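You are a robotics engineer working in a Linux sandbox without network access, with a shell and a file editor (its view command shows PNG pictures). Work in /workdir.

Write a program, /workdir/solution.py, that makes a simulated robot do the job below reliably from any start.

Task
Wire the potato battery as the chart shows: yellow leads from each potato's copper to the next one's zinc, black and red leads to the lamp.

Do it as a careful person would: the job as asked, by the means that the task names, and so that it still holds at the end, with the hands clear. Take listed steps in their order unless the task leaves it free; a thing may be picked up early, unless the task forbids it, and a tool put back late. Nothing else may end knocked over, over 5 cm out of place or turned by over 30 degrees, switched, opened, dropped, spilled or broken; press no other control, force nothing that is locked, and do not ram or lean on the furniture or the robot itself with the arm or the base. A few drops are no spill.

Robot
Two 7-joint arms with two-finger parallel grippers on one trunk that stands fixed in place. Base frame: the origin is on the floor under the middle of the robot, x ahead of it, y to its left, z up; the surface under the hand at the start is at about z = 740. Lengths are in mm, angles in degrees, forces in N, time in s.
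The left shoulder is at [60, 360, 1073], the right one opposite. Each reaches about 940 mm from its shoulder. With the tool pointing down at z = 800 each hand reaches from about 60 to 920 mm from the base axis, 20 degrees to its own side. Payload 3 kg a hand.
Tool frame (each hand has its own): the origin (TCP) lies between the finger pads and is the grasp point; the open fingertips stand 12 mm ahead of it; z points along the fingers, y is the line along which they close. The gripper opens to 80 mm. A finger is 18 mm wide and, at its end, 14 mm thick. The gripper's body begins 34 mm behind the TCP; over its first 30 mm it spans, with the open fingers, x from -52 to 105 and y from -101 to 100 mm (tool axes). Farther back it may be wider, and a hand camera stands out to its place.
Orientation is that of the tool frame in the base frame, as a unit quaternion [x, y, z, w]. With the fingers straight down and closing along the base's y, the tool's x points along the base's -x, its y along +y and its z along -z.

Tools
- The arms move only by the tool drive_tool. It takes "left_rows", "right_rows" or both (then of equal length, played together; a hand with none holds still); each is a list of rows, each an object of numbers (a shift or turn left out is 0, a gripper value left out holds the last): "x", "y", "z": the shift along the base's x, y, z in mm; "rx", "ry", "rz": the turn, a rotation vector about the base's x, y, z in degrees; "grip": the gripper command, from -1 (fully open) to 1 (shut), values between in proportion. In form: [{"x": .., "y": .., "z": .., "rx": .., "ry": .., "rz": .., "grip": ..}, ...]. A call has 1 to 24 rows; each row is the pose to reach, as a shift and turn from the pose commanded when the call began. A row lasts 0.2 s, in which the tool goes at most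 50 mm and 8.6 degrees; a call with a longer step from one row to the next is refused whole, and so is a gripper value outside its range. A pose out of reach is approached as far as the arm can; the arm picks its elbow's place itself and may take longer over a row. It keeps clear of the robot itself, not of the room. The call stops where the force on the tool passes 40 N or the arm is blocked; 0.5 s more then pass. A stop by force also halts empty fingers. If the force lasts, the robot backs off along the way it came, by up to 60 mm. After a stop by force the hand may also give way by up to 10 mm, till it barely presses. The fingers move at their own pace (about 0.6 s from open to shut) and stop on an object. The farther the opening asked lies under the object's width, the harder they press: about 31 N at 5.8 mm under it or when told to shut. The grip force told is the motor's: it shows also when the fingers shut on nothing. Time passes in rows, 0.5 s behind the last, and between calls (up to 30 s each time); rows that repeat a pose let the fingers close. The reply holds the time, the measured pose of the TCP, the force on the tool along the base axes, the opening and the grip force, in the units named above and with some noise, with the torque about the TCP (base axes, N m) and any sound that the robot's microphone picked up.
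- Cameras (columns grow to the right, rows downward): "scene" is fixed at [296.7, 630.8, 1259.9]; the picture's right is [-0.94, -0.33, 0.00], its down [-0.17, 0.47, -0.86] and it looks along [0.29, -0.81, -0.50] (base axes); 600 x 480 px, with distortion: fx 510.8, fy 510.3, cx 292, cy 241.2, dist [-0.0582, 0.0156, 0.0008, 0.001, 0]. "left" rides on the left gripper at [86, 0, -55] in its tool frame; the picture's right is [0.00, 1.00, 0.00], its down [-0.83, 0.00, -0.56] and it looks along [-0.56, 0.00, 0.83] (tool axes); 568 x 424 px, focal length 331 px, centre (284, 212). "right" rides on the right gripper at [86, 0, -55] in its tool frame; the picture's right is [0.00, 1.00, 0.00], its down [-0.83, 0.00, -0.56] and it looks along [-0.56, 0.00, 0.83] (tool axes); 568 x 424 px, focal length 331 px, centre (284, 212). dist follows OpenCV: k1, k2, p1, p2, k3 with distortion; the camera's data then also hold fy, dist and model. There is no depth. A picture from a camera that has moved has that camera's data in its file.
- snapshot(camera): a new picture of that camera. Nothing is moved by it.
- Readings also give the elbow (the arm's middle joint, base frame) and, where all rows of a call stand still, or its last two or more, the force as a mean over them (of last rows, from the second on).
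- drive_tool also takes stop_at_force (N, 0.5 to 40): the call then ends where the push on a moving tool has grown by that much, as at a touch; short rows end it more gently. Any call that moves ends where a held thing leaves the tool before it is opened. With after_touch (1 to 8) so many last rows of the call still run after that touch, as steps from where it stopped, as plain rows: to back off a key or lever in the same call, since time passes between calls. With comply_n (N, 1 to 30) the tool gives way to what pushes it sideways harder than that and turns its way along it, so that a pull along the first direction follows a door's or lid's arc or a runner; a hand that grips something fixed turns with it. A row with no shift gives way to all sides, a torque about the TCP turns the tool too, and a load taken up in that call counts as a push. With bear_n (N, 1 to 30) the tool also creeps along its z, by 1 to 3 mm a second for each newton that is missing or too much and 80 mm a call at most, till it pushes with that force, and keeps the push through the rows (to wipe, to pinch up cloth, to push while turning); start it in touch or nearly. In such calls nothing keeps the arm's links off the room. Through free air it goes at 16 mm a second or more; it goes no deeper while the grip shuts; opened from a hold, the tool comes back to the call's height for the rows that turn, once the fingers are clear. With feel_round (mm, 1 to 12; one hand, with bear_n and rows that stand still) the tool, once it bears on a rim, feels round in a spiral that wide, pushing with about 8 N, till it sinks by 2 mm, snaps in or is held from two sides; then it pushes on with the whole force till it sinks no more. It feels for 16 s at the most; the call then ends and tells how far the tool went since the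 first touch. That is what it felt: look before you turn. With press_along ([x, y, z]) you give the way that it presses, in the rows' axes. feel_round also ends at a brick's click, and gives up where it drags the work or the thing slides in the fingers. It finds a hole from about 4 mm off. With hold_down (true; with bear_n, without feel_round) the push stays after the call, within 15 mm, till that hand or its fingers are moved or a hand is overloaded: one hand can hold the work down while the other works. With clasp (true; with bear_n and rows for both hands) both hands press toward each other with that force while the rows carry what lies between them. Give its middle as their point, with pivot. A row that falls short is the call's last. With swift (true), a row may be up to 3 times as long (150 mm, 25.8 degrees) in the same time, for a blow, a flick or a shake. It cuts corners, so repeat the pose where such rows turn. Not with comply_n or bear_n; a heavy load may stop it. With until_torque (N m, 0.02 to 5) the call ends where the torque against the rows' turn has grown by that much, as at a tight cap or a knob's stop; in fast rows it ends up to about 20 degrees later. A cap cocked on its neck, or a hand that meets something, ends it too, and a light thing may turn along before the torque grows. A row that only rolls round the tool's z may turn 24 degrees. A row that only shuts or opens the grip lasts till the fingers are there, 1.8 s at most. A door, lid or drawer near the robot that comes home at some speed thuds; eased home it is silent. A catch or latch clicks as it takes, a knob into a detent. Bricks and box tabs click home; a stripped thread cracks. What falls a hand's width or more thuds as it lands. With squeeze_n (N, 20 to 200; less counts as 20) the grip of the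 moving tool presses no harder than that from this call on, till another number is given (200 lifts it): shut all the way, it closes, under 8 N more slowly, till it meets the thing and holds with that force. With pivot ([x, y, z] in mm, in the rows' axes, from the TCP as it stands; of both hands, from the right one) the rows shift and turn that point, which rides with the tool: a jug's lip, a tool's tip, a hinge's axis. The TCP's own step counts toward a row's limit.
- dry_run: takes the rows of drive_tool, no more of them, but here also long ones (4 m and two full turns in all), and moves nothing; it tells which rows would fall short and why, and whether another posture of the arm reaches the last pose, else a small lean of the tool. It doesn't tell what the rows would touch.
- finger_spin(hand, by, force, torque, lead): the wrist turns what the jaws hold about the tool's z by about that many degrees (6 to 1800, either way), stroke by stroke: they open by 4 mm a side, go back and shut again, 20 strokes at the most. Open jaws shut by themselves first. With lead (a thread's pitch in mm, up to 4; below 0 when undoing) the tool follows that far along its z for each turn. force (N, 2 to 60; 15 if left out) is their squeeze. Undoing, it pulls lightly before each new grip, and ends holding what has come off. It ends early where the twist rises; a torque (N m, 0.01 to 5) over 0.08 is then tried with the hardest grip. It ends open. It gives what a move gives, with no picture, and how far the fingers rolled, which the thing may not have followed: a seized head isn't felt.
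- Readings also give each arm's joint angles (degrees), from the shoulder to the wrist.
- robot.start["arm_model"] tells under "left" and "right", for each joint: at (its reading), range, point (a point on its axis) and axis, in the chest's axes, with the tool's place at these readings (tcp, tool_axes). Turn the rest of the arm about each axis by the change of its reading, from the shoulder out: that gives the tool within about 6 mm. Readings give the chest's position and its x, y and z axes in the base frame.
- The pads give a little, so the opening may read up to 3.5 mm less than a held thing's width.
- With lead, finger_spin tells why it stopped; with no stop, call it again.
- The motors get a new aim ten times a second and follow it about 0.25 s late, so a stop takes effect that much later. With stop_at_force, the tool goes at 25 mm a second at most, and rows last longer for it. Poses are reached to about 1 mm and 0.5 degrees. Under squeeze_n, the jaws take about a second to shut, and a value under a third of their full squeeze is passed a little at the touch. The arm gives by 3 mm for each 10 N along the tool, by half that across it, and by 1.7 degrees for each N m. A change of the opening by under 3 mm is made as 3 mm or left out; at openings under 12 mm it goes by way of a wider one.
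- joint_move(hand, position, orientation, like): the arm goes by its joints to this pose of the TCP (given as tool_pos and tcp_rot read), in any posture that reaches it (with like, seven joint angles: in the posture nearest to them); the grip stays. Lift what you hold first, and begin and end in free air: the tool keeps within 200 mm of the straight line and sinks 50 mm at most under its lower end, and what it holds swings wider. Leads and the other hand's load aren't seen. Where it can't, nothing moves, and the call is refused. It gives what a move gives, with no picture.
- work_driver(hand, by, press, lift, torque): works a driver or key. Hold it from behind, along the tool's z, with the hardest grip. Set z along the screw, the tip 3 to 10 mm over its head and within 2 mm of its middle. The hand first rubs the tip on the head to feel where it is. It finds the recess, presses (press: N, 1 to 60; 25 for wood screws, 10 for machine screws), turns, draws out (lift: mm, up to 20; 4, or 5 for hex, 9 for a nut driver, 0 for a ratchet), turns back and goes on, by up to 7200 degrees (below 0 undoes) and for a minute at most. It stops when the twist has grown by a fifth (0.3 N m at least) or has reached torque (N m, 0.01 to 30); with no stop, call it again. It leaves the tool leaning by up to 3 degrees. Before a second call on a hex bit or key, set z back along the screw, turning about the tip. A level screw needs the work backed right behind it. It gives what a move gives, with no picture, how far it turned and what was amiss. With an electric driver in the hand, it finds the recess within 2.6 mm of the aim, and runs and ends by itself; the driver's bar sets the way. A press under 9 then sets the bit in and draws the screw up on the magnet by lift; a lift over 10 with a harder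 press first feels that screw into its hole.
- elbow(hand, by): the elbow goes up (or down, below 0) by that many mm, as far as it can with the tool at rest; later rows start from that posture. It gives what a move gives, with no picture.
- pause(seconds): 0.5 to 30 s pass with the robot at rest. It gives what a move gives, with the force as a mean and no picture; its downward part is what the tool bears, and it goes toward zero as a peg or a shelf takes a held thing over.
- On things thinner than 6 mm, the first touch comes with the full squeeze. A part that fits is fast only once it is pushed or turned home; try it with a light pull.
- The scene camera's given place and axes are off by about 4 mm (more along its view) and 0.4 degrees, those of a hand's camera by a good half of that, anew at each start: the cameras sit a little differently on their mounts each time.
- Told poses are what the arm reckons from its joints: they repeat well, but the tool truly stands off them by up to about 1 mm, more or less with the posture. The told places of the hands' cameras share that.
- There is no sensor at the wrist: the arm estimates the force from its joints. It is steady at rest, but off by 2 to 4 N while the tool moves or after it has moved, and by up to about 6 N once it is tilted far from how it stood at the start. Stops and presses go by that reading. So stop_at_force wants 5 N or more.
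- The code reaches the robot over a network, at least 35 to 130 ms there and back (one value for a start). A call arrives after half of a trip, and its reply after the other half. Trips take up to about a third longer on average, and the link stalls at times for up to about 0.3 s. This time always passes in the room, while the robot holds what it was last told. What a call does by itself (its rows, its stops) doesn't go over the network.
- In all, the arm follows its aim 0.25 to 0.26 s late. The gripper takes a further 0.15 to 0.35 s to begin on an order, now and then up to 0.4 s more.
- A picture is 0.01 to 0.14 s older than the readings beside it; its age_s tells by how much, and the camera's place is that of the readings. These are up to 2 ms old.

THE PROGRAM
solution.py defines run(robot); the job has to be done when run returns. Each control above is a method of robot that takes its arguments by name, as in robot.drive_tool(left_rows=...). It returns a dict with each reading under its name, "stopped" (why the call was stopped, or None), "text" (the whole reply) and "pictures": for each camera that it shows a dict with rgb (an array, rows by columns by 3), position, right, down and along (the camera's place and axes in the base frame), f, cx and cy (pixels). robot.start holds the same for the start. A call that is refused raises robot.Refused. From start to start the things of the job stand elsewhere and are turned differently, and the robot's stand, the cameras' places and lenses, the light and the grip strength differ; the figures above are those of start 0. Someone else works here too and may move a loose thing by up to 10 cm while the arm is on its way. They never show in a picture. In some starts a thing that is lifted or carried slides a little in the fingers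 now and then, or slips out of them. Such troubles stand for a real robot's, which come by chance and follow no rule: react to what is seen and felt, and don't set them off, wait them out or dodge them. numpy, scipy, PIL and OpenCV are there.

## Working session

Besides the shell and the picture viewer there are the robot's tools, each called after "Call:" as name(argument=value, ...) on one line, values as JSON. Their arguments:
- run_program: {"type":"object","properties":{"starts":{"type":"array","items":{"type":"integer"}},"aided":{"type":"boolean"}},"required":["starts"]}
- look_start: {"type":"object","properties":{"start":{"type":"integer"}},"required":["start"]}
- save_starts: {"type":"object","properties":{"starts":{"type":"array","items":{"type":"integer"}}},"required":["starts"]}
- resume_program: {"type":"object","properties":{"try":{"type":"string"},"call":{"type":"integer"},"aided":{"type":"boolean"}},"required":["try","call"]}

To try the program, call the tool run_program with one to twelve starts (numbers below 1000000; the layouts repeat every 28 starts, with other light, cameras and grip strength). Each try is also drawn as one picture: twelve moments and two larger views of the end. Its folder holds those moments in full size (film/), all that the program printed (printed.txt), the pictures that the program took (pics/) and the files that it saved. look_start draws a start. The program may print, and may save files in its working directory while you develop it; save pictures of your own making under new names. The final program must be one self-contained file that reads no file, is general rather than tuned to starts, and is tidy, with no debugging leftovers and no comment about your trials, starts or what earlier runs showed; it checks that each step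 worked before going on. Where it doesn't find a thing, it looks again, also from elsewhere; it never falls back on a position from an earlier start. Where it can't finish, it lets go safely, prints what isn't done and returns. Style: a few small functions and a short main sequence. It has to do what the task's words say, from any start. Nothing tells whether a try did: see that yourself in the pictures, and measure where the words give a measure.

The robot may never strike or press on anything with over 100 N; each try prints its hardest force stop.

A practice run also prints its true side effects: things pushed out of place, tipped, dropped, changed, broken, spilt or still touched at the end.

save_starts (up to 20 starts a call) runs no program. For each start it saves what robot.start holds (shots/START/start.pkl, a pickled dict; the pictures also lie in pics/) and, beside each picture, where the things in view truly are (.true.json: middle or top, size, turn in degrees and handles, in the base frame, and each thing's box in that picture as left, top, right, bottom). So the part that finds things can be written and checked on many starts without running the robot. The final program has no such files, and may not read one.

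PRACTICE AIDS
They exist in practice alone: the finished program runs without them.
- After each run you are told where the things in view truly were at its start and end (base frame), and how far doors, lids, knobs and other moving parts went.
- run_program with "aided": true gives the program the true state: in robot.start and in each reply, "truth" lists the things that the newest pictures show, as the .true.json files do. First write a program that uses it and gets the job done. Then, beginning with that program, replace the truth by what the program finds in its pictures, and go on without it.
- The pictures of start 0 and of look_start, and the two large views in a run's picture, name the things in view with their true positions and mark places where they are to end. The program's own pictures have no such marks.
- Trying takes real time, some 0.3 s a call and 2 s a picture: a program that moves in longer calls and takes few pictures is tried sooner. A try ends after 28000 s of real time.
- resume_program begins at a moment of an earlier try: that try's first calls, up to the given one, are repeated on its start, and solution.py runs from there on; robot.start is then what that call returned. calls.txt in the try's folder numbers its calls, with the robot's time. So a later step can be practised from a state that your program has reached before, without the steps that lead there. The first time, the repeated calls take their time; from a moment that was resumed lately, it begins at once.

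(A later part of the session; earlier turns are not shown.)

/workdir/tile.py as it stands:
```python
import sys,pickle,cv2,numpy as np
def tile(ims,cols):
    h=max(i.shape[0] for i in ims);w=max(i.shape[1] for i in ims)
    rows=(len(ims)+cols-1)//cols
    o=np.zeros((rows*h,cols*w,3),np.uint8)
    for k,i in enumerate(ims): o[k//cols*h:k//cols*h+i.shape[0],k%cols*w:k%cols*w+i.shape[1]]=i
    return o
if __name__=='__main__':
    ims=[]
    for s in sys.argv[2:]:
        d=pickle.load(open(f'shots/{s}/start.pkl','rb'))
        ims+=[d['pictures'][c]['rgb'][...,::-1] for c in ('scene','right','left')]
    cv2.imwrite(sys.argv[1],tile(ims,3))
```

View /workdir/view/c.png

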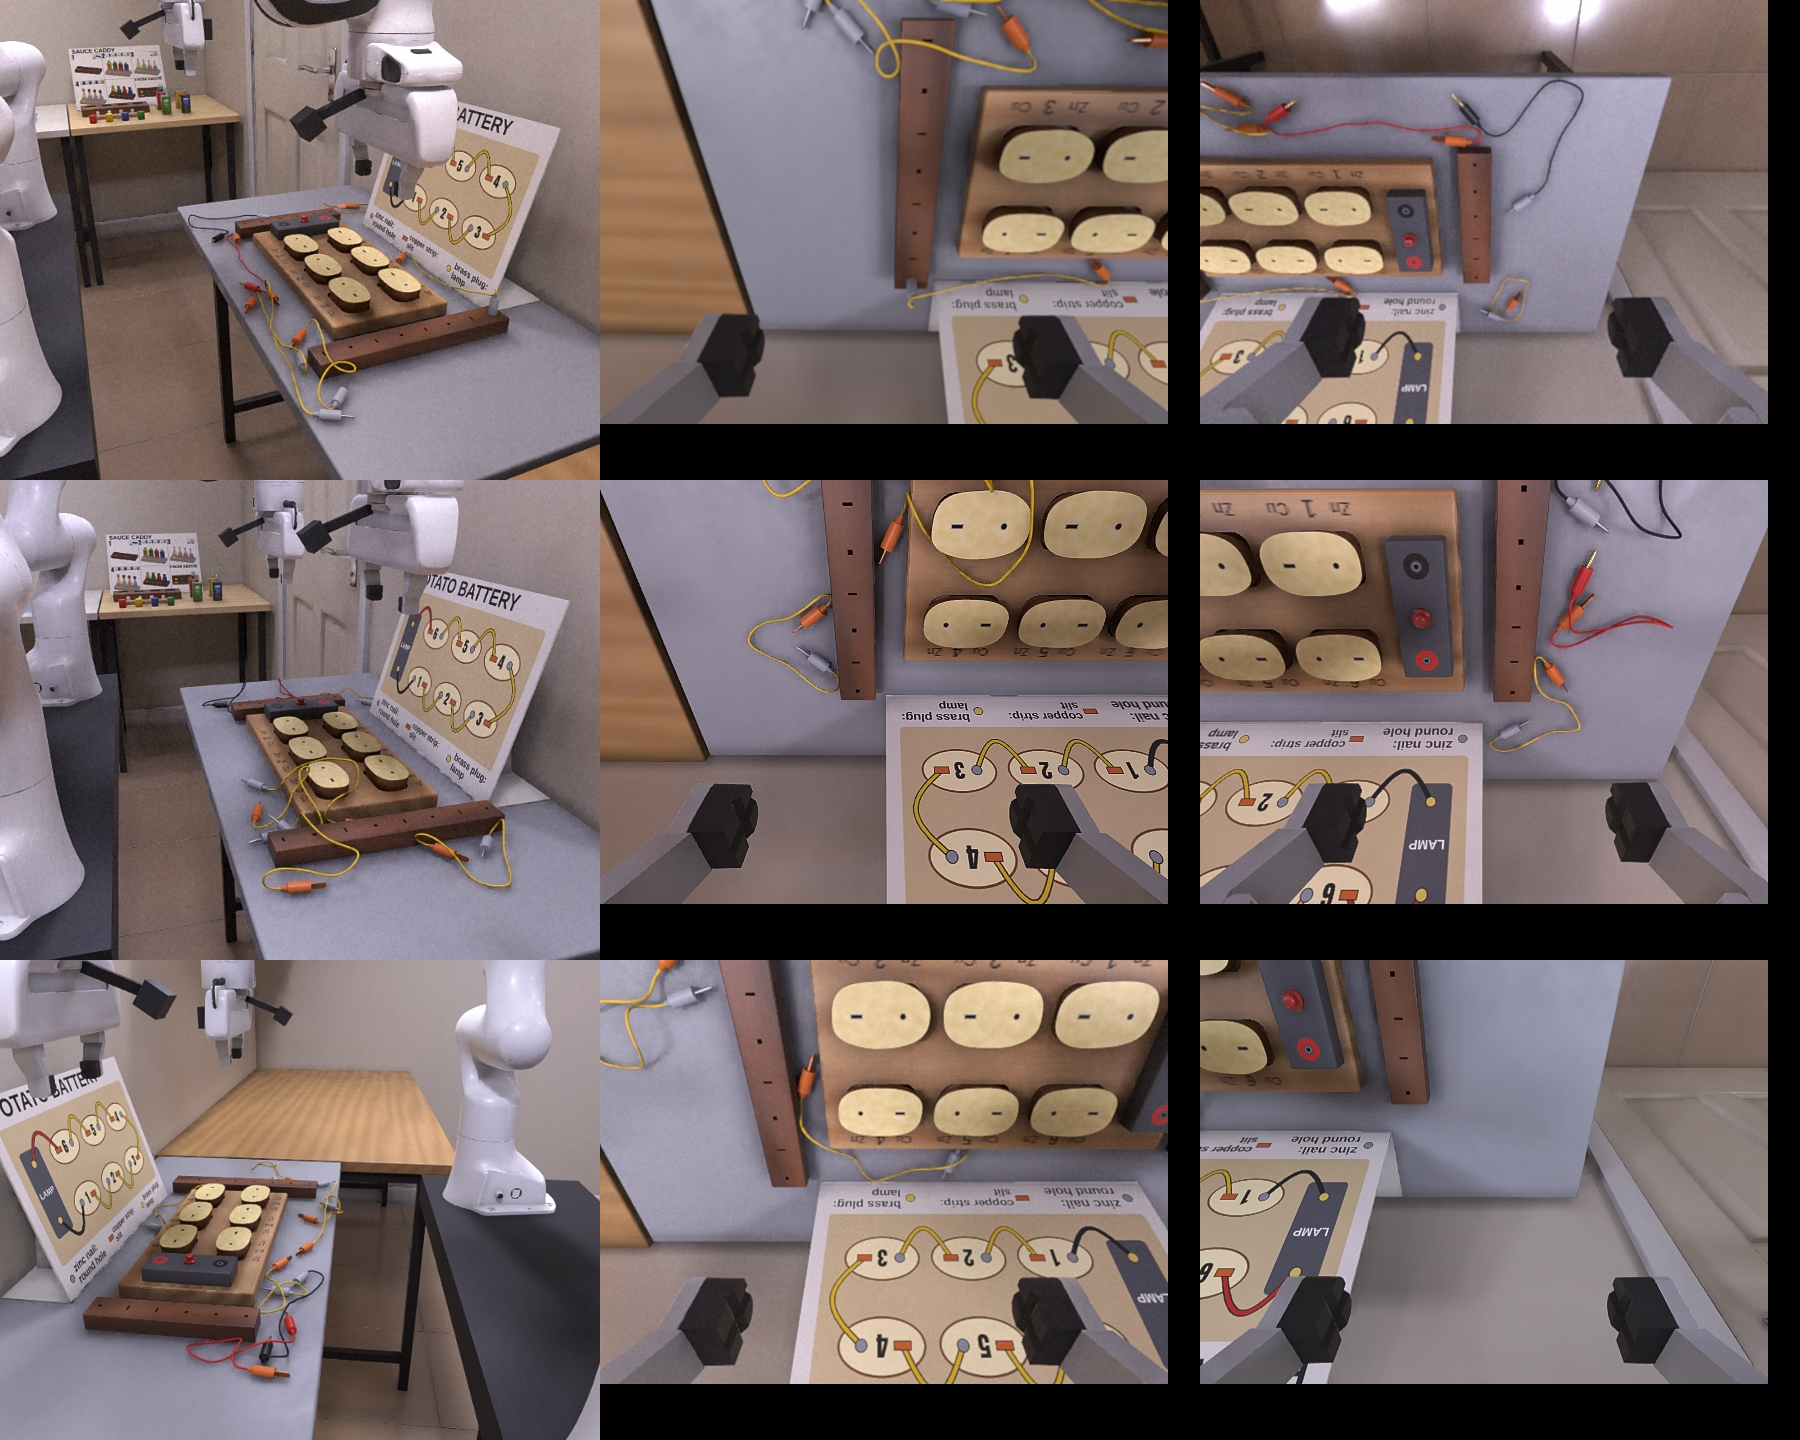

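```bash
cd /workdir; cat > truth.py <<'E'
import json,glob
def things(s):
    out={}
    for c in ('scene','left','right'):
        d=json.load(open(f'shots/{s}/pics/000_{c}.true.json'))
        for t in d['things']:
            out[(t['name'],tuple(t['centre']))]=t
    return list(out.values())
if __name__=='__main__':
    import collections
    for s in range(30):
        T=things(s)
        print(s,collections.Counter(t['name'] for t in T if 'plug' not in t['name'] and 'lead' not in t['name']),' '.join(f"{t['name'][0]}({t['centre'][0]:.0f},{t['centre'][1]:.0f},{t['centre'][2]:.0f}|{t.get('tilt')})" for t in T if 'plug' in t['name']))
E
python3 truth.py; cat > ortho.py <<'E'
import numpy as np,cv2,pickle
from truth import things
def proj(p,P):
    d=np.asarray(P,float)-p['position']
    z=d@p['along']; x=d@p['right']/z; y=d@p['down']/z
    if 'dist' in p:
        k1,k2,p1,p2,k3=p['dist'];r=x*x+y*y;k=1+k1*r+k2*r*r+k3*r**3
        x,y=x*k+2*p1*x*y+p2*(r+2*x*x),y*k+p1*(r+2*y*y)+2*p2*x*y
    u=p['f']*x+p['cx'];v=p.get('fy',p['f'])*y+p['cy']
    return np.where(z>0,u,-1e4),np.where(z>0,v,-1e4)
def ortho(p,z=746,X=(320,860),Y=(-620,420),s=0.85):
    xs=np.arange(X[1],X[0],-1/s);ys=np.arange(Y[1],Y[0],-1/s)
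    G=np.stack(np.broadcast_arrays(xs[:,None],ys[None],z),-1)
    u,v=proj(p,G)
    return cv2.remap(np.ascontiguousarray(p['rgb'][...,::-1]),u.astype('f4'),v.astype('f4'),cv2.INTER_LINEAR)
if __name__=='__main__':
    from tile import tile
    ims=[]
    for s in range(28):
        d=pickle.load(open(f'shots/{s}/start.pkl','rb'))['pictures']
        o=ortho(d['scene'])
        for t in things(s):
            if 'plug' in t['name']:
                c=t['centre'];cv2.circle(o,(int((420-c[1])*.85),int((860-c[0])*.85)),14,{'z':(255,255,255),'c':(0,128,255),'r':(0,0,255),'b':(0,0,0)}[t['name'][0]],1)
        cv2.putText(o,str(s),(10,30),0,1,(0,255,0),2)
        ims.append(o)
    for k in range(4): cv2.imwrite(f'view/o{k}.png',tile(ims[k*8:k*8+8],2))
E
python3 ortho.py
```

```text
0 Counter() b(465,39,746|90) z(514,225,746|90) r(630,88,746|90) c(473,96,746|90) c(654,167,746|90) z(690,181,746|90) c(430,-364,746|90) z(432,-193,747|91) c(468,-159,746|90) z(419,-246,746|90)
1 Counter() b(419,-84,746|90) z(405,164,747|82) r(687,98,746|90) c(407,88,748|81) c(675,174,747|81) z(459,68,748|77) c(422,-455,747|91) z(390,-350,746|90) c(402,-223,746|90) z(400,-141,746|90)
2 Counter() b(339,124,746|90) z(384,-60,746|90) r(360,295,746|90) c(351,194,747|86) c(636,-109,746|90) z(642,103,746|90) c(314,-184,746|90) z(319,-10,746|90) c(405,-338,746|90) z(448,-337,746|90)
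3 Counter() b(516,46,746|90) z(486,-44,746|90) r(624,131,746|90) c(655,119,746|90) c(781,-12,746|90) z(495,76,746|90) c(513,-346,746|90) z(470,-334,746|90) c(504,-313,746|90) z(522,-400,746|90)
4 Counter() b(488,267,746|90) z(538,271,746|90) r(488,233,747|89) c(431,168,746|90) c(790,269,746|90) z(777,203,746|90) c(453,-210,747|81) z(461,-348,746|90) c(459,61,747|90) z(436,-111,749|97)
5 Counter() b(674,25,746|90) z(405,71,746|90) r(509,121,746|90) c(389,25,746|90) c(687,64,746|90) z(685,-67,746|90) c(768,-346,746|90) z(757,-390,746|90) c(400,-138,746|90) z(401,-184,746|90)
6 Counter() b(442,46,746|90) z(579,119,746|90) r(442,-179,746|90) c(480,26,746|90) c(785,122,746|90) z(821,81,746|90) c(457,-361,746|90) z(461,-498,746|90) c(423,-241,746|90) z(437,-529,746|90)
7 Counter() b(383,175,746|90) z(427,167,746|90) r(479,172,746|90) c(517,169,746|90) c(597,159,746|90) z(677,113,746|90) c(371,-453,746|90) z(354,-344,746|90) c(357,-276,746|90) z(378,-340,755|114)
8 Counter() b(422,191,746|90) z(400,24,746|90) r(401,134,746|90) c(413,234,746|90) c(432,-26,746|90) z(428,58,746|90) c(406,-203,746|90) z(370,-267,746|90) c(461,-399,746|90) z(499,-400,746|90)
9 Counter() r(646,240,746|90) c(681,308,746|90) c(363,-211,746|90) z(571,-246,746|90) c(634,-216,747|89) z(328,-234,746|90) c(480,-347,746|90) z(523,-350,746|90) c(700,-318,746|90) z(720,-372,746|90)
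10 Counter() b(465,232,746|90) z(619,119,746|90) r(460,82,746|90) c(757,228,746|90) c(447,181,747|88) z(476,188,746|90) c(438,-210,746|90) z(512,-400,746|90) c(486,-438,746|90) z(594,-409,746|90)
11 Counter() b(401,35,746|90) z(392,165,746|90) r(688,115,746|90) c(678,19,746|90) c(740,116,746|90) z(420,96,746|90) c(370,-313,746|90) z(373,-379,746|90) c(425,-139,746|90) z(373,-184,748|81)
12 Counter() b(654,252,746|90) z(347,283,746|90) r(426,269,746|90) c(472,279,746|90) c(579,190,746|90) z(596,0,746|90) c(579,-139,746|90) z(580,-50,746|90) c(355,-351,746|90) z(392,-349,746|90)
13 Counter() b(378,-1,747|90) z(381,73,748|76) r(390,148,747|90) c(375,-50,746|90) c(408,32,747|86) z(426,-90,746|90) c(412,-271,746|90) z(413,-353,746|90) c(530,-356,746|90) z(677,-292,746|90)
14 Counter() b(289,241,746|90) z(388,272,746|90) r(307,82,746|90) c(318,309,747|91) c(302,203,748|81) z(591,109,748|80) z(353,-289,775|0) c(301,-165,746|90) z(324,-53,746|90) c(495,-244,746|90)
15 Counter() b(381,61,746|90) z(380,-154,746|90) c(554,170,746|90) c(393,140,746|90) z(677,78,746|90) c(364,-406,746|90) z(399,-281,747|88) c(415,-226,746|90) z(367,-452,746|90) c(745,-395,746|90)
16 Counter() b(333,28,746|90) z(314,-104,747|86) r(620,205,746|90) c(610,171,749|91) c(496,168,746|90) z(534,170,746|90) c(279,-351,746|90) z(261,-308,746|90) c(327,-256,746|90) z(260,-231,746|90)
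17 Counter() b(407,103,746|90) z(382,189,746|90) r(386,-20,746|90) c(398,229,746|90) c(401,63,746|90) z(559,176,746|90) c(446,-405,746|90) z(469,-361,746|90) c(613,-252,746|90) z(450,-252,746|90)
18 Counter() b(434,131,746|90) z(428,174,746|90) r(769,55,746|90) c(691,-100,747|84) c(694,170,746|90) z(408,41,746|90) c(685,-314,746|90) z(388,-376,746|90) c(381,-188,746|90) z(398,-286,746|90)
19 Counter() b(335,131,746|90) z(307,-88,746|90) r(360,-8,748|81) c(332,-21,748|81) c(442,170,746|90) z(369,201,746|90) c(353,-222,746|90) z(334,-357,746|90) c(633,-29,746|90) z(722,-310,746|90)
20 Counter() b(365,-84,746|90) z(324,-52,746|90) r(647,46,746|90) c(507,65,775|0) c(333,21,746|90) z(402,15,746|90) c(311,-462,746|90) z(529,-397,746|90) c(325,-199,746|90) z(351,-296,748|81)
21 Counter() b(494,267,746|90) z(538,274,746|90) r(427,228,746|90) c(452,154,746|90) c(651,267,746|90) z(698,275,746|90) c(666,-251,746|90) z(795,-361,746|90) c(499,-343,746|90) z(544,-337,746|90)
22 Counter() b(575,297,746|90) z(664,256,746|90) r(327,116,746|90) c(315,204,746|90) c(336,18,746|90) z(373,91,746|90) c(354,-147,746|90) z(354,-199,746|90) c(628,-279,755|111) z(376,-302,746|90)
23 Counter() b(321,187,746|90) z(309,41,746|90) r(322,-90,746|90) c(280,-83,749|89) c(578,61,746|90) z(616,119,746|90) c(309,-318,746|90) z(304,-348,746|90) c(309,-232,746|90) z(264,-137,746|90)
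24 Counter() b(347,269,747|90) z(385,281,746|90) r(423,275,746|90) c(472,262,746|90) c(583,164,746|90) z(643,211,746|90) c(328,-360,746|90) z(302,-241,746|90) c(304,-119,746|90) z(309,-219,753|111)
25 Counter() b(495,267,746|90) z(529,281,746|90) r(425,7,747|90) c(451,171,747|90) c(644,270,746|90) z(685,268,746|90) c(471,-41,746|90) z(461,-171,746|90) c(500,-339,746|90) z(540,-348,746|90)
26 Counter() b(536,269,747|90) z(579,266,746|90) r(519,184,746|90) c(493,133,747|90) c(694,278,746|90) z(738,267,746|90) c(487,-107,746|90) z(503,-219,746|90) c(488,-171,746|90) z(635,-285,775|0)
27 Counter() b(507,-267,746|90) z(479,-82,746|90) r(626,129,746|90) c(668,122,746|90) c(743,184,746|90) z(466,-6,746|90) c(671,-404,746|90) z(469,-379,746|90) c(534,-540,746|90) z(530,-374,746|90)
28 Counter() b(465,39,746|90) z(514,226,746|90) r(630,88,746|90) c(473,96,746|90) c(654,167,746|90) z(690,181,746|90) c(430,-364,746|90) z(432,-192,747|91) c(468,-159,746|90) z(419,-246,746|90)
29 Counter() b(419,-84,746|90) z(405,164,747|82) r(687,98,746|90) c(407,88,748|81) c(675,174,747|81) z(459,68,748|77) c(422,-455,747|91) z(390,-350,746|90) c(402,-223,746|90) z(400,-141,746|90)
```

View /workdir/view/o1.png

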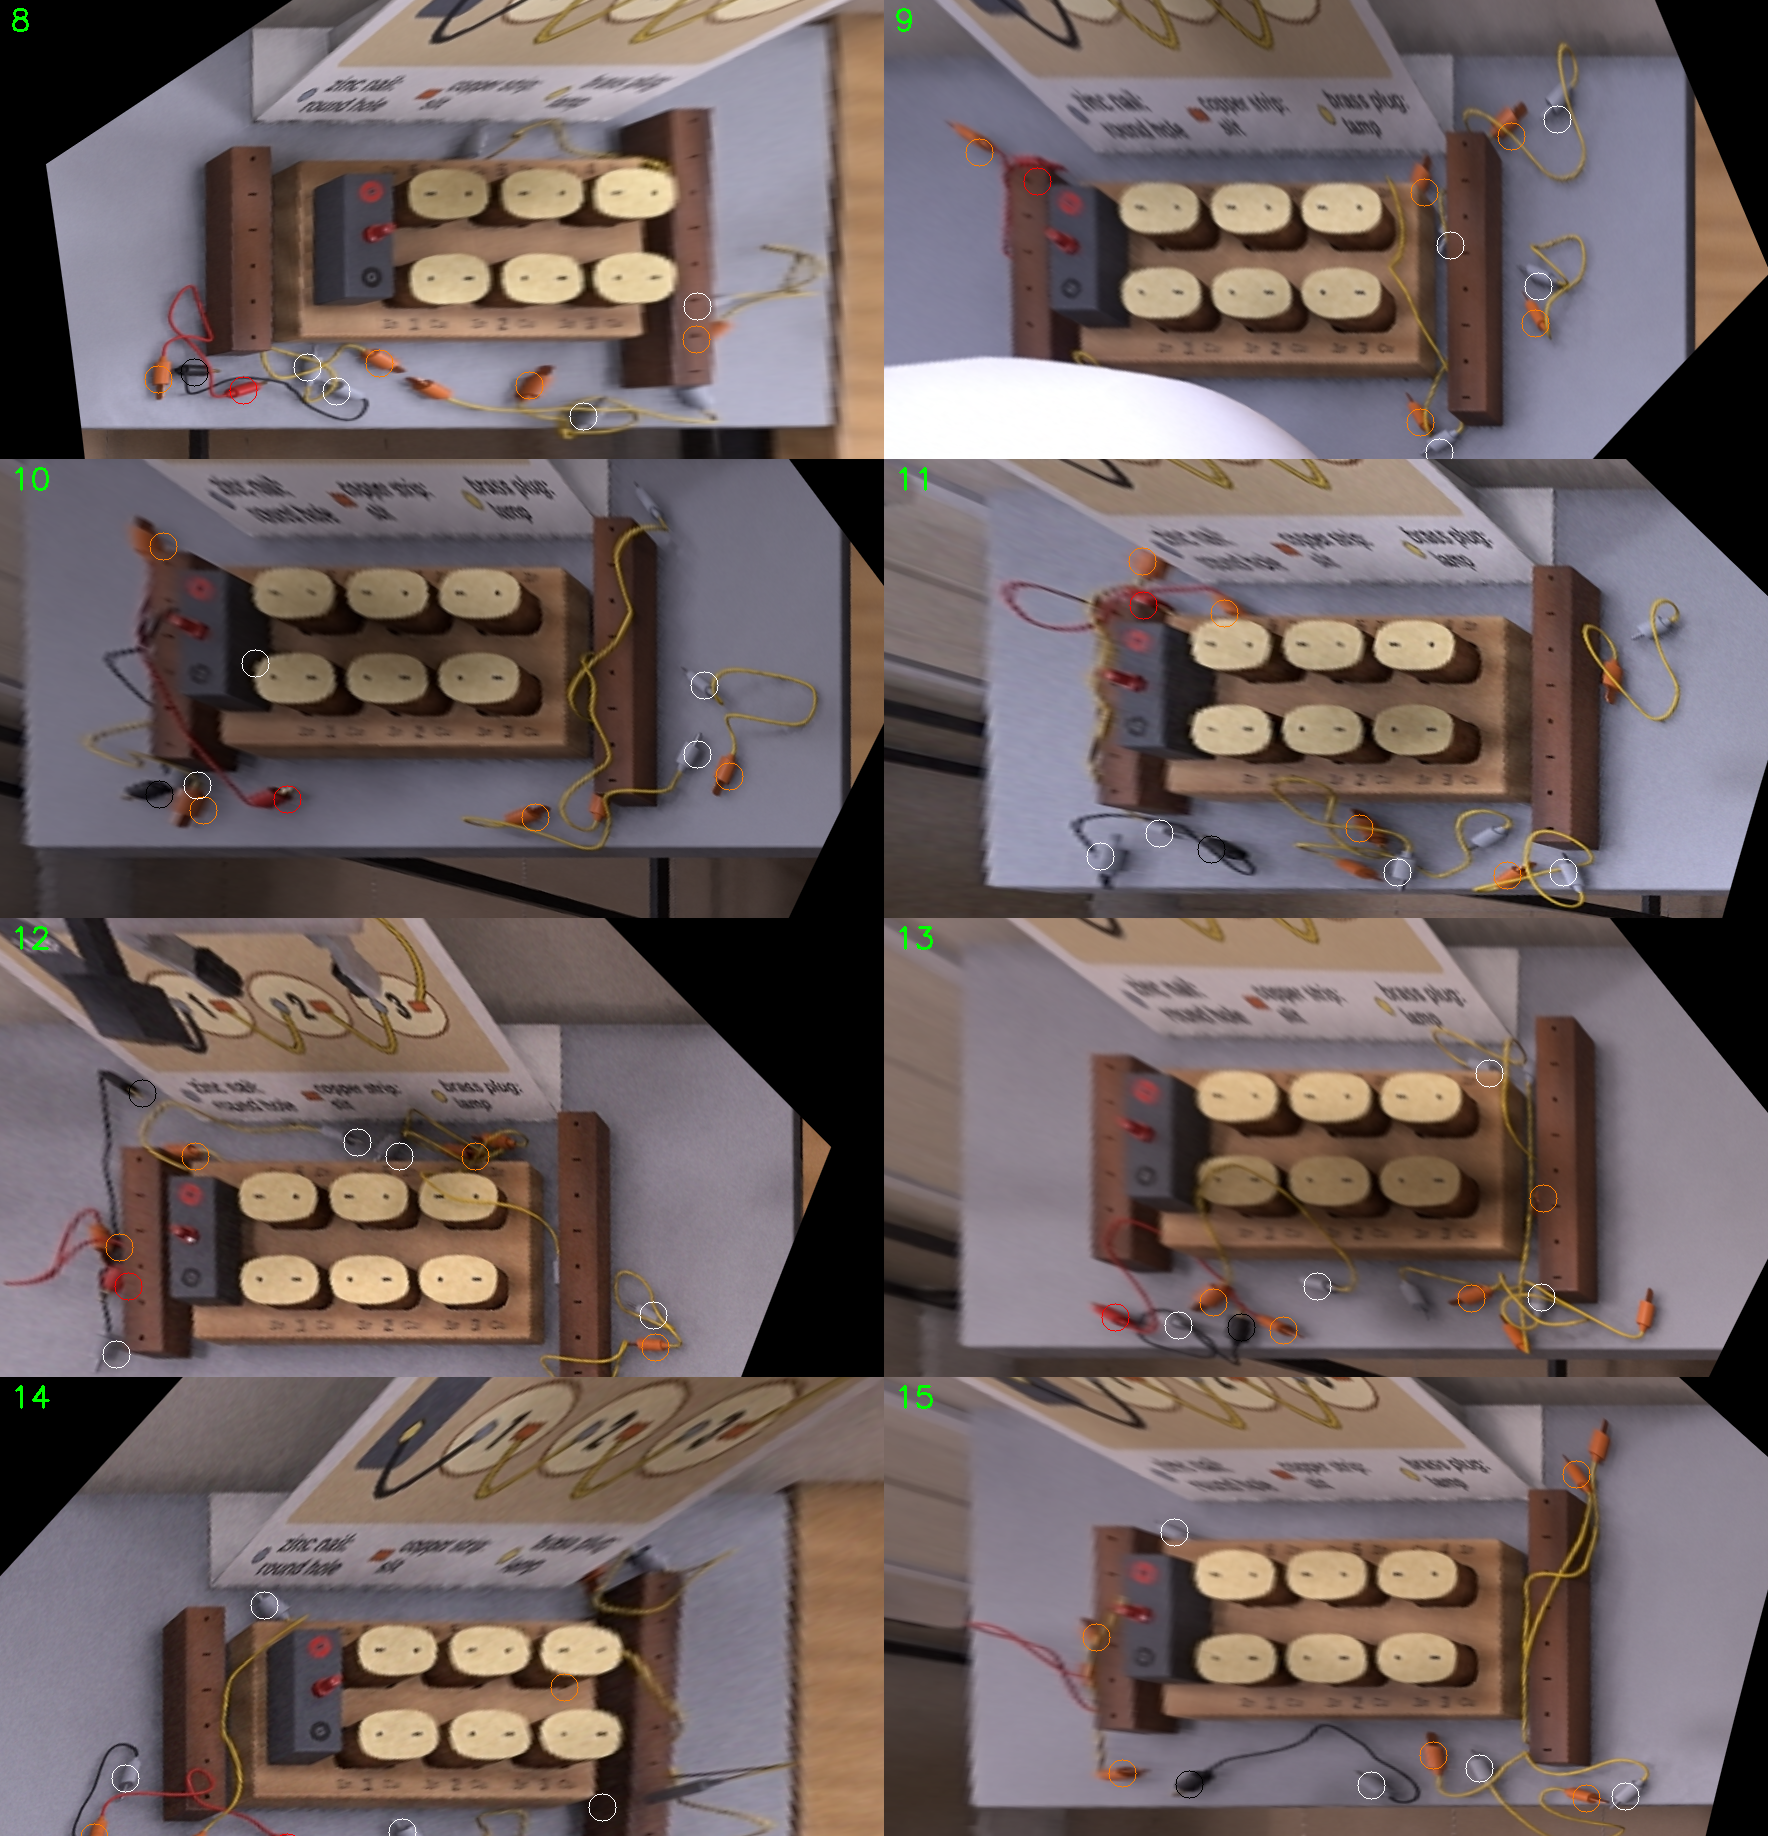

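View /workdir/view/o2.png

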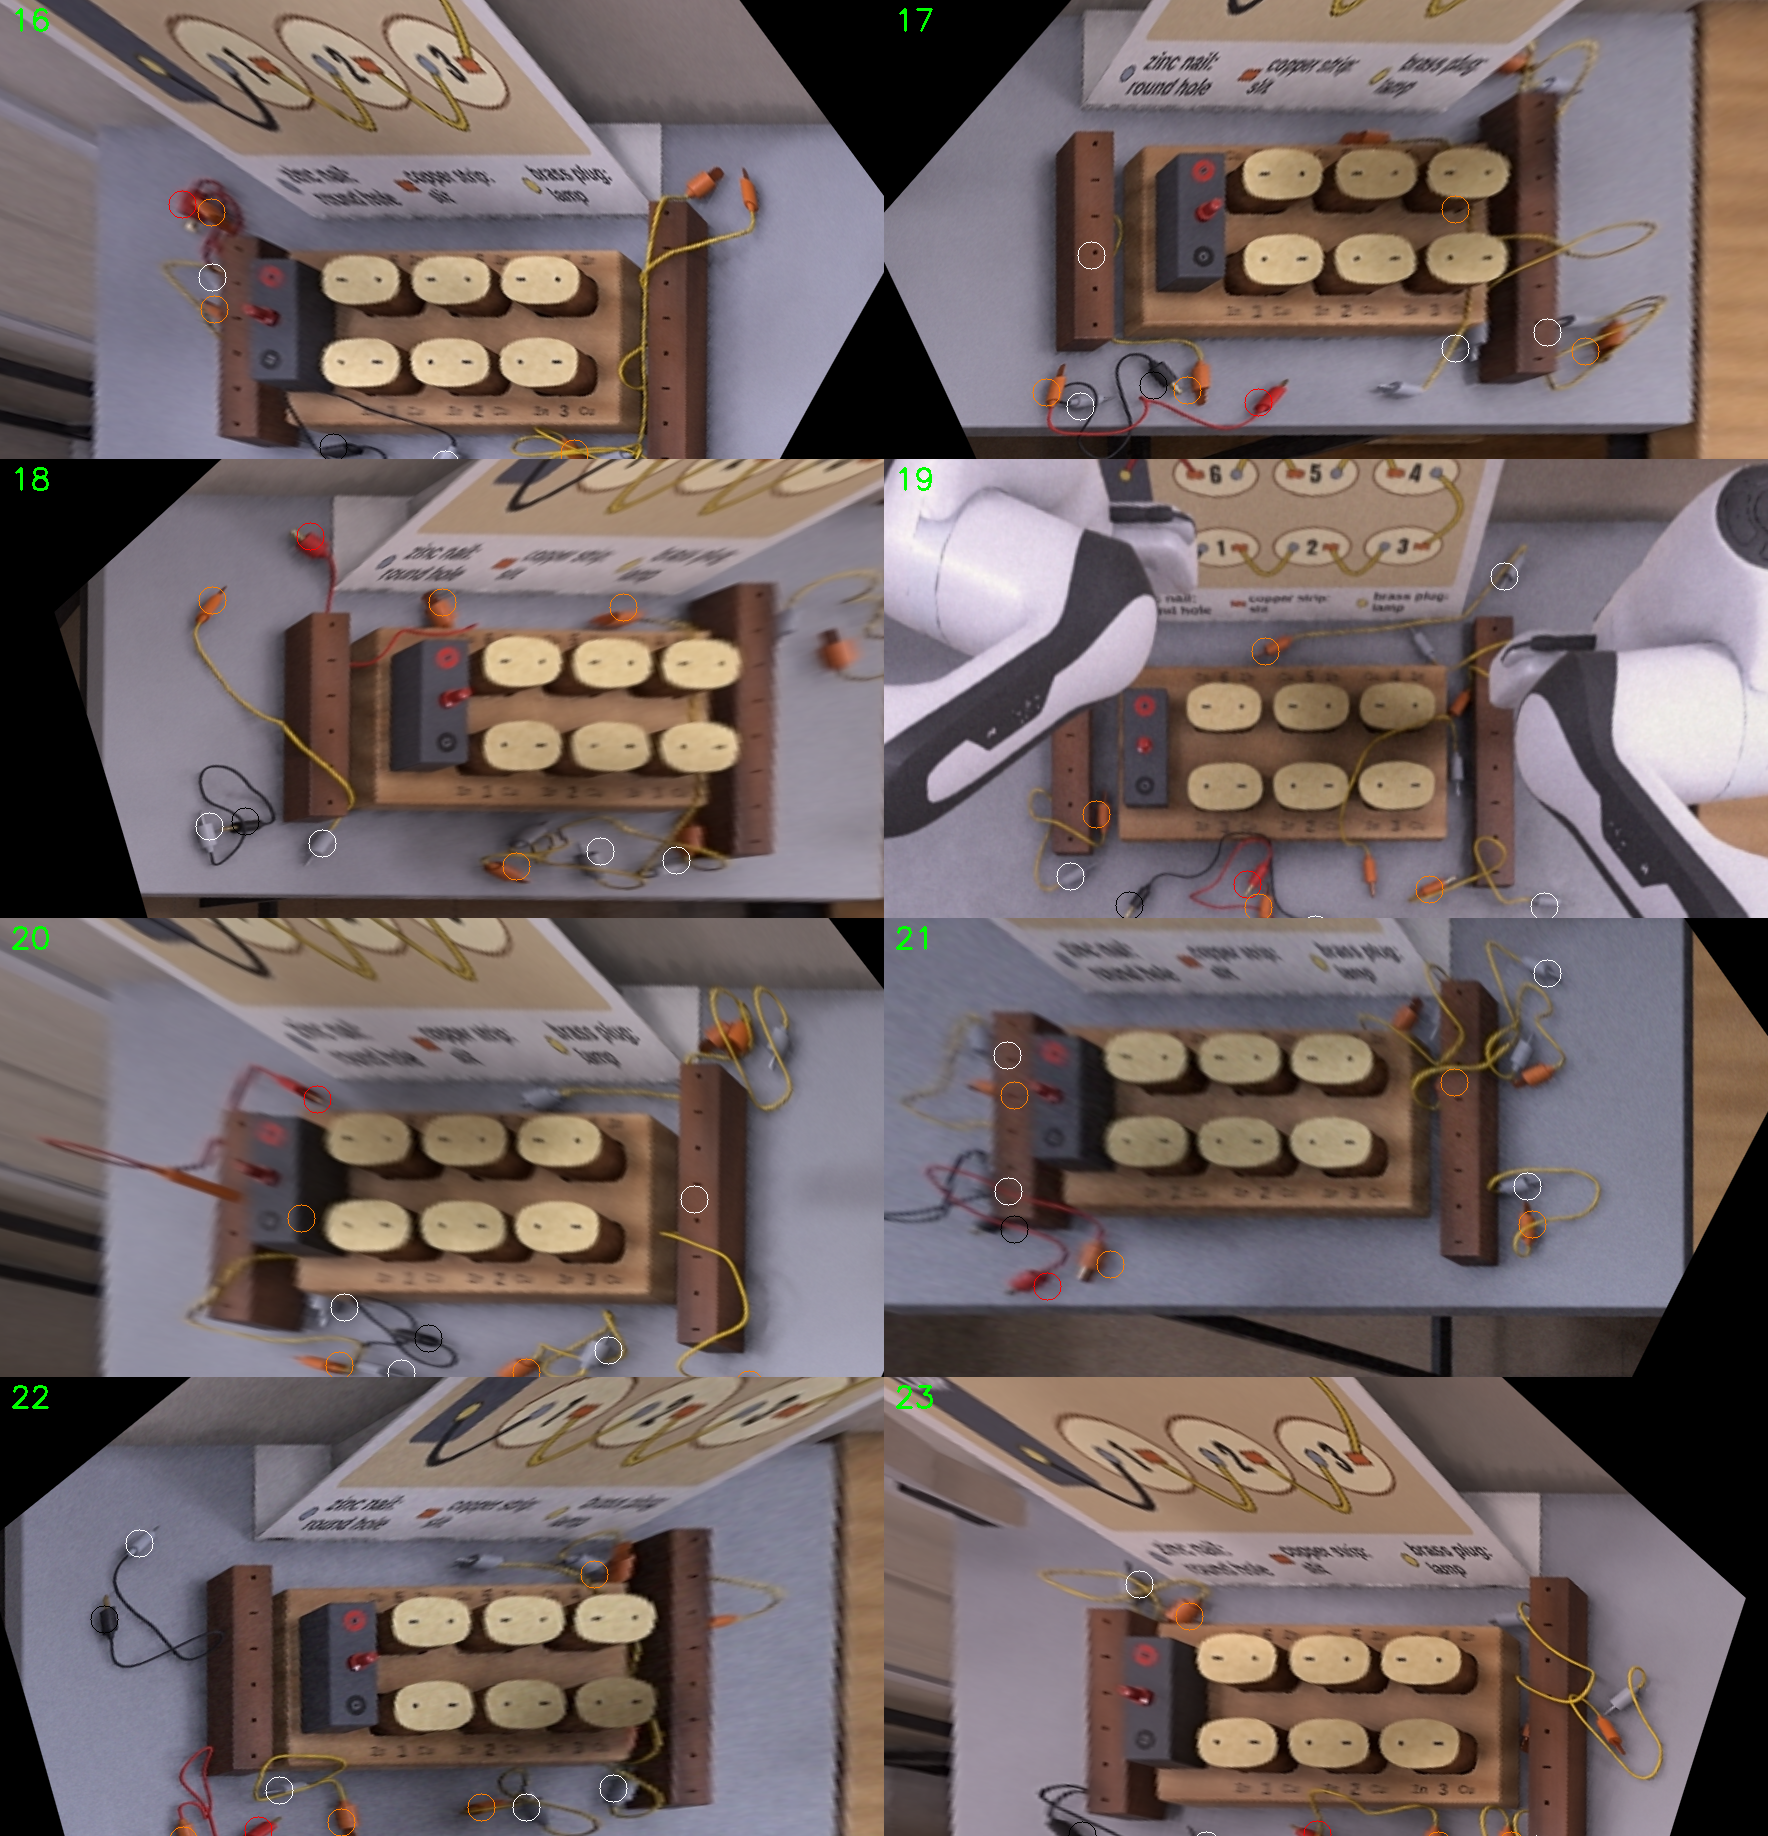

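```bash
cd /workdir; cat > solution.py <<'E'
import numpy as np, time, pickle, os, sys
from scipy.spatial.transform import Rotation as Rot
DOWN=Rot.from_quat([0,1,0,0])
def run(robot):
    print(os.getcwd(), sys.version, os.cpu_count(), [m for m in dir(robot) if not m.startswith('__')])
    st={h:[np.array(robot.start[h+'_tool_pos']),Rot.from_quat(robot.start[h+'_tcp_rot'])] for h in ('left','right')}
    def go(h,p,R,grip=None):
        p0,R0=st[h]; d=np.array(p,float)-p0; r=np.degrees((R*R0.inv()).as_rotvec())
        n=int(max(np.linalg.norm(d)/45,np.linalg.norm(r)/8))+1
        rows=[dict(zip(('x','y','z','rx','ry','rz'),map(float,np.r_[d,r]*k/n))) for k in range(1,n+1)]
        if grip is not None: rows[0]['grip']=grip
        t=time.time(); o=robot.drive_tool(**{h+'_rows':rows}); print('move',n,time.time()-t,o['t'],o['stopped'],list(o['pictures']),o[h+'_tool_pos'])
        st[h]=[np.array(p,float),R]; return o
    def snap(c):
        t=time.time(); o=robot.snapshot(camera=c); print('snap',time.time()-t,o['t']); return o
    T=Rot.from_euler('y',34,degrees=True)*DOWN
    o=go('left',[550,150,1000],T); print(o['text']); print(o.keys()); print(snap('left')['text'])
    go('right',[550,-330,1000],T); snap('right')
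    go('left',[540,225,800],DOWN); snap('left')
    go('left',[540,225,900],DOWN)
    go('left',[500,50,900],T); snap('left')
    go('right',[500,-200,860],T); snap('right')
    go('left',[600,20,880],DOWN,grip=0.6); snap('left')
    snap('scene')
    print(robot.pause(seconds=5)['t'])
E
```

```text
(no output)
```

Call:
run_program(starts=[0], aided=true)

```text
start 0: the program crashed; ended at 2 s after 2 calls; force stops 0; side effects: none; picture: runs/004_start0/film.png
truly, at the start (base frame, mm): black lead middle [454.0, 121.0, 748.0]; black lamp plug middle [465.0, 39.0, 746.0], turned -12.0 degrees; zinc nail plug middle [514.0, 225.0, 746.0], turned 71.0 degrees; red lead middle [550.0, 76.0, 746.0]; red lamp plug middle [630.0, 88.0, 746.0], turned 73.0 degrees; copper strip plug middle [473.0, 96.0, 746.0], turned 88.0 degrees; yellow lead middle [716.0, 210.0, 746.0]; copper strip plug middle [654.0, 167.0, 746.0], turned 6.0 degrees; zinc nail plug middle [690.0, 181.0, 746.0], turned -176.0 degrees; yellow lead middle [424.0, -277.0, 753.0]; copper strip plug middle [430.0, -364.0, 746.0], turned 142.0 degrees; zinc nail plug middle [432.0, -193.0, 747.0], turned -157.0 degrees; yellow lead middle [451.0, -207.0, 755.0]; copper strip plug middle [468.0, -159.0, 746.0], turned 104.0 degrees; zinc nail plug middle [419.0, -246.0, 746.0], turned -113.0 degrees; yellow lead middle [596.0, -464.0, 755.0]
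truly, at the end (base frame, mm): black lead middle [454.0, 121.0, 748.0]; black lamp plug middle [465.0, 39.0, 746.0], turned -12.0 degrees; zinc nail plug middle [514.0, 225.0, 746.0], turned 71.0 degrees; red lead middle [550.0, 76.0, 746.0]; red lamp plug middle [630.0, 88.0, 746.0], turned 73.0 degrees; copper strip plug middle [473.0, 96.0, 746.0], turned 88.0 degrees; yellow lead middle [716.0, 210.0, 746.0]; copper strip plug middle [654.0, 167.0, 746.0], turned 6.0 degrees; zinc nail plug middle [690.0, 181.0, 746.0], turned -176.0 degrees; yellow lead middle [424.0, -277.0, 753.0]; copper strip plug middle [430.0, -364.0, 746.0], turned 142.0 degrees; zinc nail plug middle [432.0, -193.0, 747.0], turned -157.0 degrees; yellow lead middle [451.0, -207.0, 755.0]; copper strip plug middle [468.0, -159.0, 746.0], turned 104.0 degrees; zinc nail plug middle [419.0, -246.0, 746.0], turned -113.0 degrees; yellow lead middle [596.0, -464.0, 755.0]
/workdir/runs/004_start0 3.13.15 (main, Aug  5 2026, 12:25:43) [GCC 15.3.0] 2 ['Refused', '_answer', '_n', 'start']
move 5 0.8475625514984131 1.6 None [] [549.5, 150.1, 1000.0]
t: 1.6
left_tool_pos: [549.5, 150.1, 1000.0]
left_tcp_rot: [0.003, 0.956, -0.002, -0.295]
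left_contact_force: [-1.0, 0.5, -0.5]
left_torque: [-0.17, -0.12, 0.08]
left_grip_width: 79.9
left_grasp_force: 0.1
left_joint angles: [20.5, 21.6, -1.7, 98.1, 11.1, 93.2, 15.8]
left_elbow: [241.8, 295.0, 1337.1]
right_tool_pos: [566.7, -332.1, 1090.9]
right_tcp_rot: [0.0, 1.0, 0.0, 0.001]
right_contact_force: [0.1, -1.2, -1.2]
right_torque: [0.22, 0.07, 0.01]
right_grip_width: 79.9
right_grasp_force: 0.0
right_joint angles: [-0.5, -7.7, 3.6, 124.5, 0.5, 63.2, 2.8]
right_elbow: [99.0, -355.0, 1397.1]
left joints allow a turn about the tool's z of: [230.0, -110.0]
chest position: [-0.3, -0.3, 1073.1]
chest axes: [[1.0, 0.0, 0.0002], [0.0, 1.0, 0.0002], [-0.0002, -0.0002, 1.0]]
dict_keys(['stopped', 'text', 't', 'left_tool_pos', 'left_tcp_rot', 'left_contact_force', 'left_torque', 'left_grip_width', 'left_grasp_force', 'left_joint angles', 'left_elbow', 'right_tool_pos', 'right_tcp_rot', 'right_contact_force', 'right_torque', 'right_grip_width', 'right_grasp_force', 'right_joint angles', 'right_elbow', "left joints allow a turn about the tool's z of", 'chest position', 'chest axes', 'truth', 'pictures'])
Traceback (most recent call last):
  File "solution.py", line 17, in run
    o=go('left',[550,150,1000],T); print(o['text']); print(o.keys()); print(snap('left')['text'])
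                                                                            ~~~~^^^^^^^^
  File "solution.py", line 15, in snap
    t=time.time(); o=robot.snapshot(camera=c); print('snap',time.time()-t,o['t']); return o
                                                                          ~^^^^^
KeyError: 't'
```

```bash
cd /workdir; sed -i "s/print('snap',time.time()-t,o\['t'\])/print('snap',time.time()-t,list(o))/; s/ print(o\['text'\]); print(o.keys());//" solution.py
```

```text
(no output)
```

Call:
run_program(starts=[0])

```text
start 0: the program ran to its end; ended at 18 s after 15 calls; force stops 0; side effects: none; picture: runs/005_start0/film.png
truly, at the start (base frame, mm): black lead middle [454.0, 121.0, 748.0]; black lamp plug middle [465.0, 39.0, 746.0], turned -12.0 degrees; zinc nail plug middle [514.0, 225.0, 746.0], turned 71.0 degrees; red lead middle [550.0, 76.0, 746.0]; red lamp plug middle [630.0, 88.0, 746.0], turned 73.0 degrees; copper strip plug middle [473.0, 96.0, 746.0], turned 88.0 degrees; yellow lead middle [716.0, 210.0, 746.0]; copper strip plug middle [654.0, 167.0, 746.0], turned 6.0 degrees; zinc nail plug middle [690.0, 181.0, 746.0], turned -176.0 degrees; yellow lead middle [424.0, -277.0, 753.0]; copper strip plug middle [430.0, -364.0, 746.0], turned 142.0 degrees; zinc nail plug middle [432.0, -193.0, 747.0], turned -157.0 degrees; yellow lead middle [451.0, -207.0, 755.0]; copper strip plug middle [468.0, -159.0, 746.0], turned 104.0 degrees; zinc nail plug middle [419.0, -246.0, 746.0], turned -113.0 degrees; yellow lead middle [596.0, -464.0, 755.0]
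truly, at the end (base frame, mm): black lead middle [454.0, 121.0, 748.0]; black lamp plug middle [465.0, 39.0, 746.0], turned -12.0 degrees; zinc nail plug middle [514.0, 225.0, 746.0], turned 71.0 degrees; red lead middle [550.0, 76.0, 746.0]; red lamp plug middle [630.0, 88.0, 746.0], turned 73.0 degrees; copper strip plug middle [473.0, 96.0, 746.0], turned 88.0 degrees; yellow lead middle [716.0, 210.0, 746.0]; copper strip plug middle [654.0, 167.0, 746.0], turned 6.0 degrees; zinc nail plug middle [690.0, 181.0, 746.0], turned -176.0 degrees; yellow lead middle [424.0, -277.0, 753.0]; copper strip plug middle [430.0, -364.0, 746.0], turned 142.0 degrees; zinc nail plug middle [432.0, -193.0, 747.0], turned -157.0 degrees; yellow lead middle [451.0, -207.0, 755.0]; copper strip plug middle [468.0, -159.0, 746.0], turned 104.0 degrees; zinc nail plug middle [419.0, -246.0, 746.0], turned -113.0 degrees; yellow lead middle [596.0, -464.0, 755.0]
/workdir/runs/005_start0 3.13.15 (main, Aug  5 2026, 12:25:43) [GCC 15.3.0] 2 ['Refused', '_answer', '_n', 'start']
move 5 0.7986104488372803 1.6 None [] [549.5, 150.1, 1000.0]
snap 0.36690282821655273 ['stopped', 'text', 'taken', 'pictures']
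taken
move 5 0.7612595558166504 3.2 None [] [550.1, -329.8, 1000.4]
snap 0.33428955078125 ['stopped', 'text', 'taken', 'pictures']
move 5 0.8420381546020508 4.9 None [] [540.2, 225.6, 800.5]
snap 0.32088494300842285 ['stopped', 'text', 'taken', 'pictures']
move 3 0.5751962661743164 6.1 None [] [540.2, 225.0, 900.2]
move 5 1.243847370147705 8.4 None [] [500.4, 51.2, 899.9]
snap 0.3588135242462158 ['stopped', 'text', 'taken', 'pictures']
move 5 0.7759780883789062 10.0 None [] [499.7, -200.0, 860.0]
snap 0.3456718921661377 ['stopped', 'text', 'taken', 'pictures']
move 5 1.1326289176940918 12.4 None [] [600.0, 20.8, 880.5]
snap 0.49178647994995117 ['stopped', 'text', 'taken', 'pictures']
snap 0.41191864013671875 ['stopped', 'text', 'taken', 'pictures']
18.1
```

```bash
cd /workdir; ls runs/*/ runs/*/pics
```

```text
runs/002_start1/:
pics

runs/002_start1/pics:
000_left.json
000_left.png
000_right.json
000_right.png
000_scene.json
000_scene.png

runs/004_start0/:
calls.txt
film
film.png
pics
printed.txt
solution.py

runs/004_start0/pics:
000_left.json
000_left.png
000_right.json
000_right.png
000_scene.json
000_scene.png
002_left.json
002_left.png

runs/005_start0/:
calls.txt
film
film.png
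pics
printed.txt
solution.py

runs/005_start0/pics:
000_left.json
000_left.png
000_right.json
000_right.png
000_scene.json
000_scene.png
002_left.json
002_left.png
004_right.json
004_right.png
006_left.json
006_left.png
010_left.json
010_left.png
012_right.json
012_right.png
015_left.json
015_left.png
016_scene.json
016_scene.png
```

```bash
cd /workdir; cat > tl.py <<'E'
import sys,cv2
from tile import tile
out,cols,scale=sys.argv[1],int(sys.argv[2]),float(sys.argv[3])
ims=[]
for f in sys.argv[4:]:
    i=cv2.resize(cv2.imread(f),None,fx=scale,fy=scale,interpolation=cv2.INTER_CUBIC if scale>1 else cv2.INTER_AREA)
    cv2.putText(i,f.split('/')[-1][:-4],(4,16),0,.5,(0,255,0),1);ims.append(i)
cv2.imwrite(out,tile(ims,cols))
E
cd runs/005_start0/pics; python3 ../../../tl.py ../../../view/a.png 2 1.5 002_left.png 004_right.png 006_left.png 010_left.png 012_right.png 015_left.png
```

```text
(no output)
```

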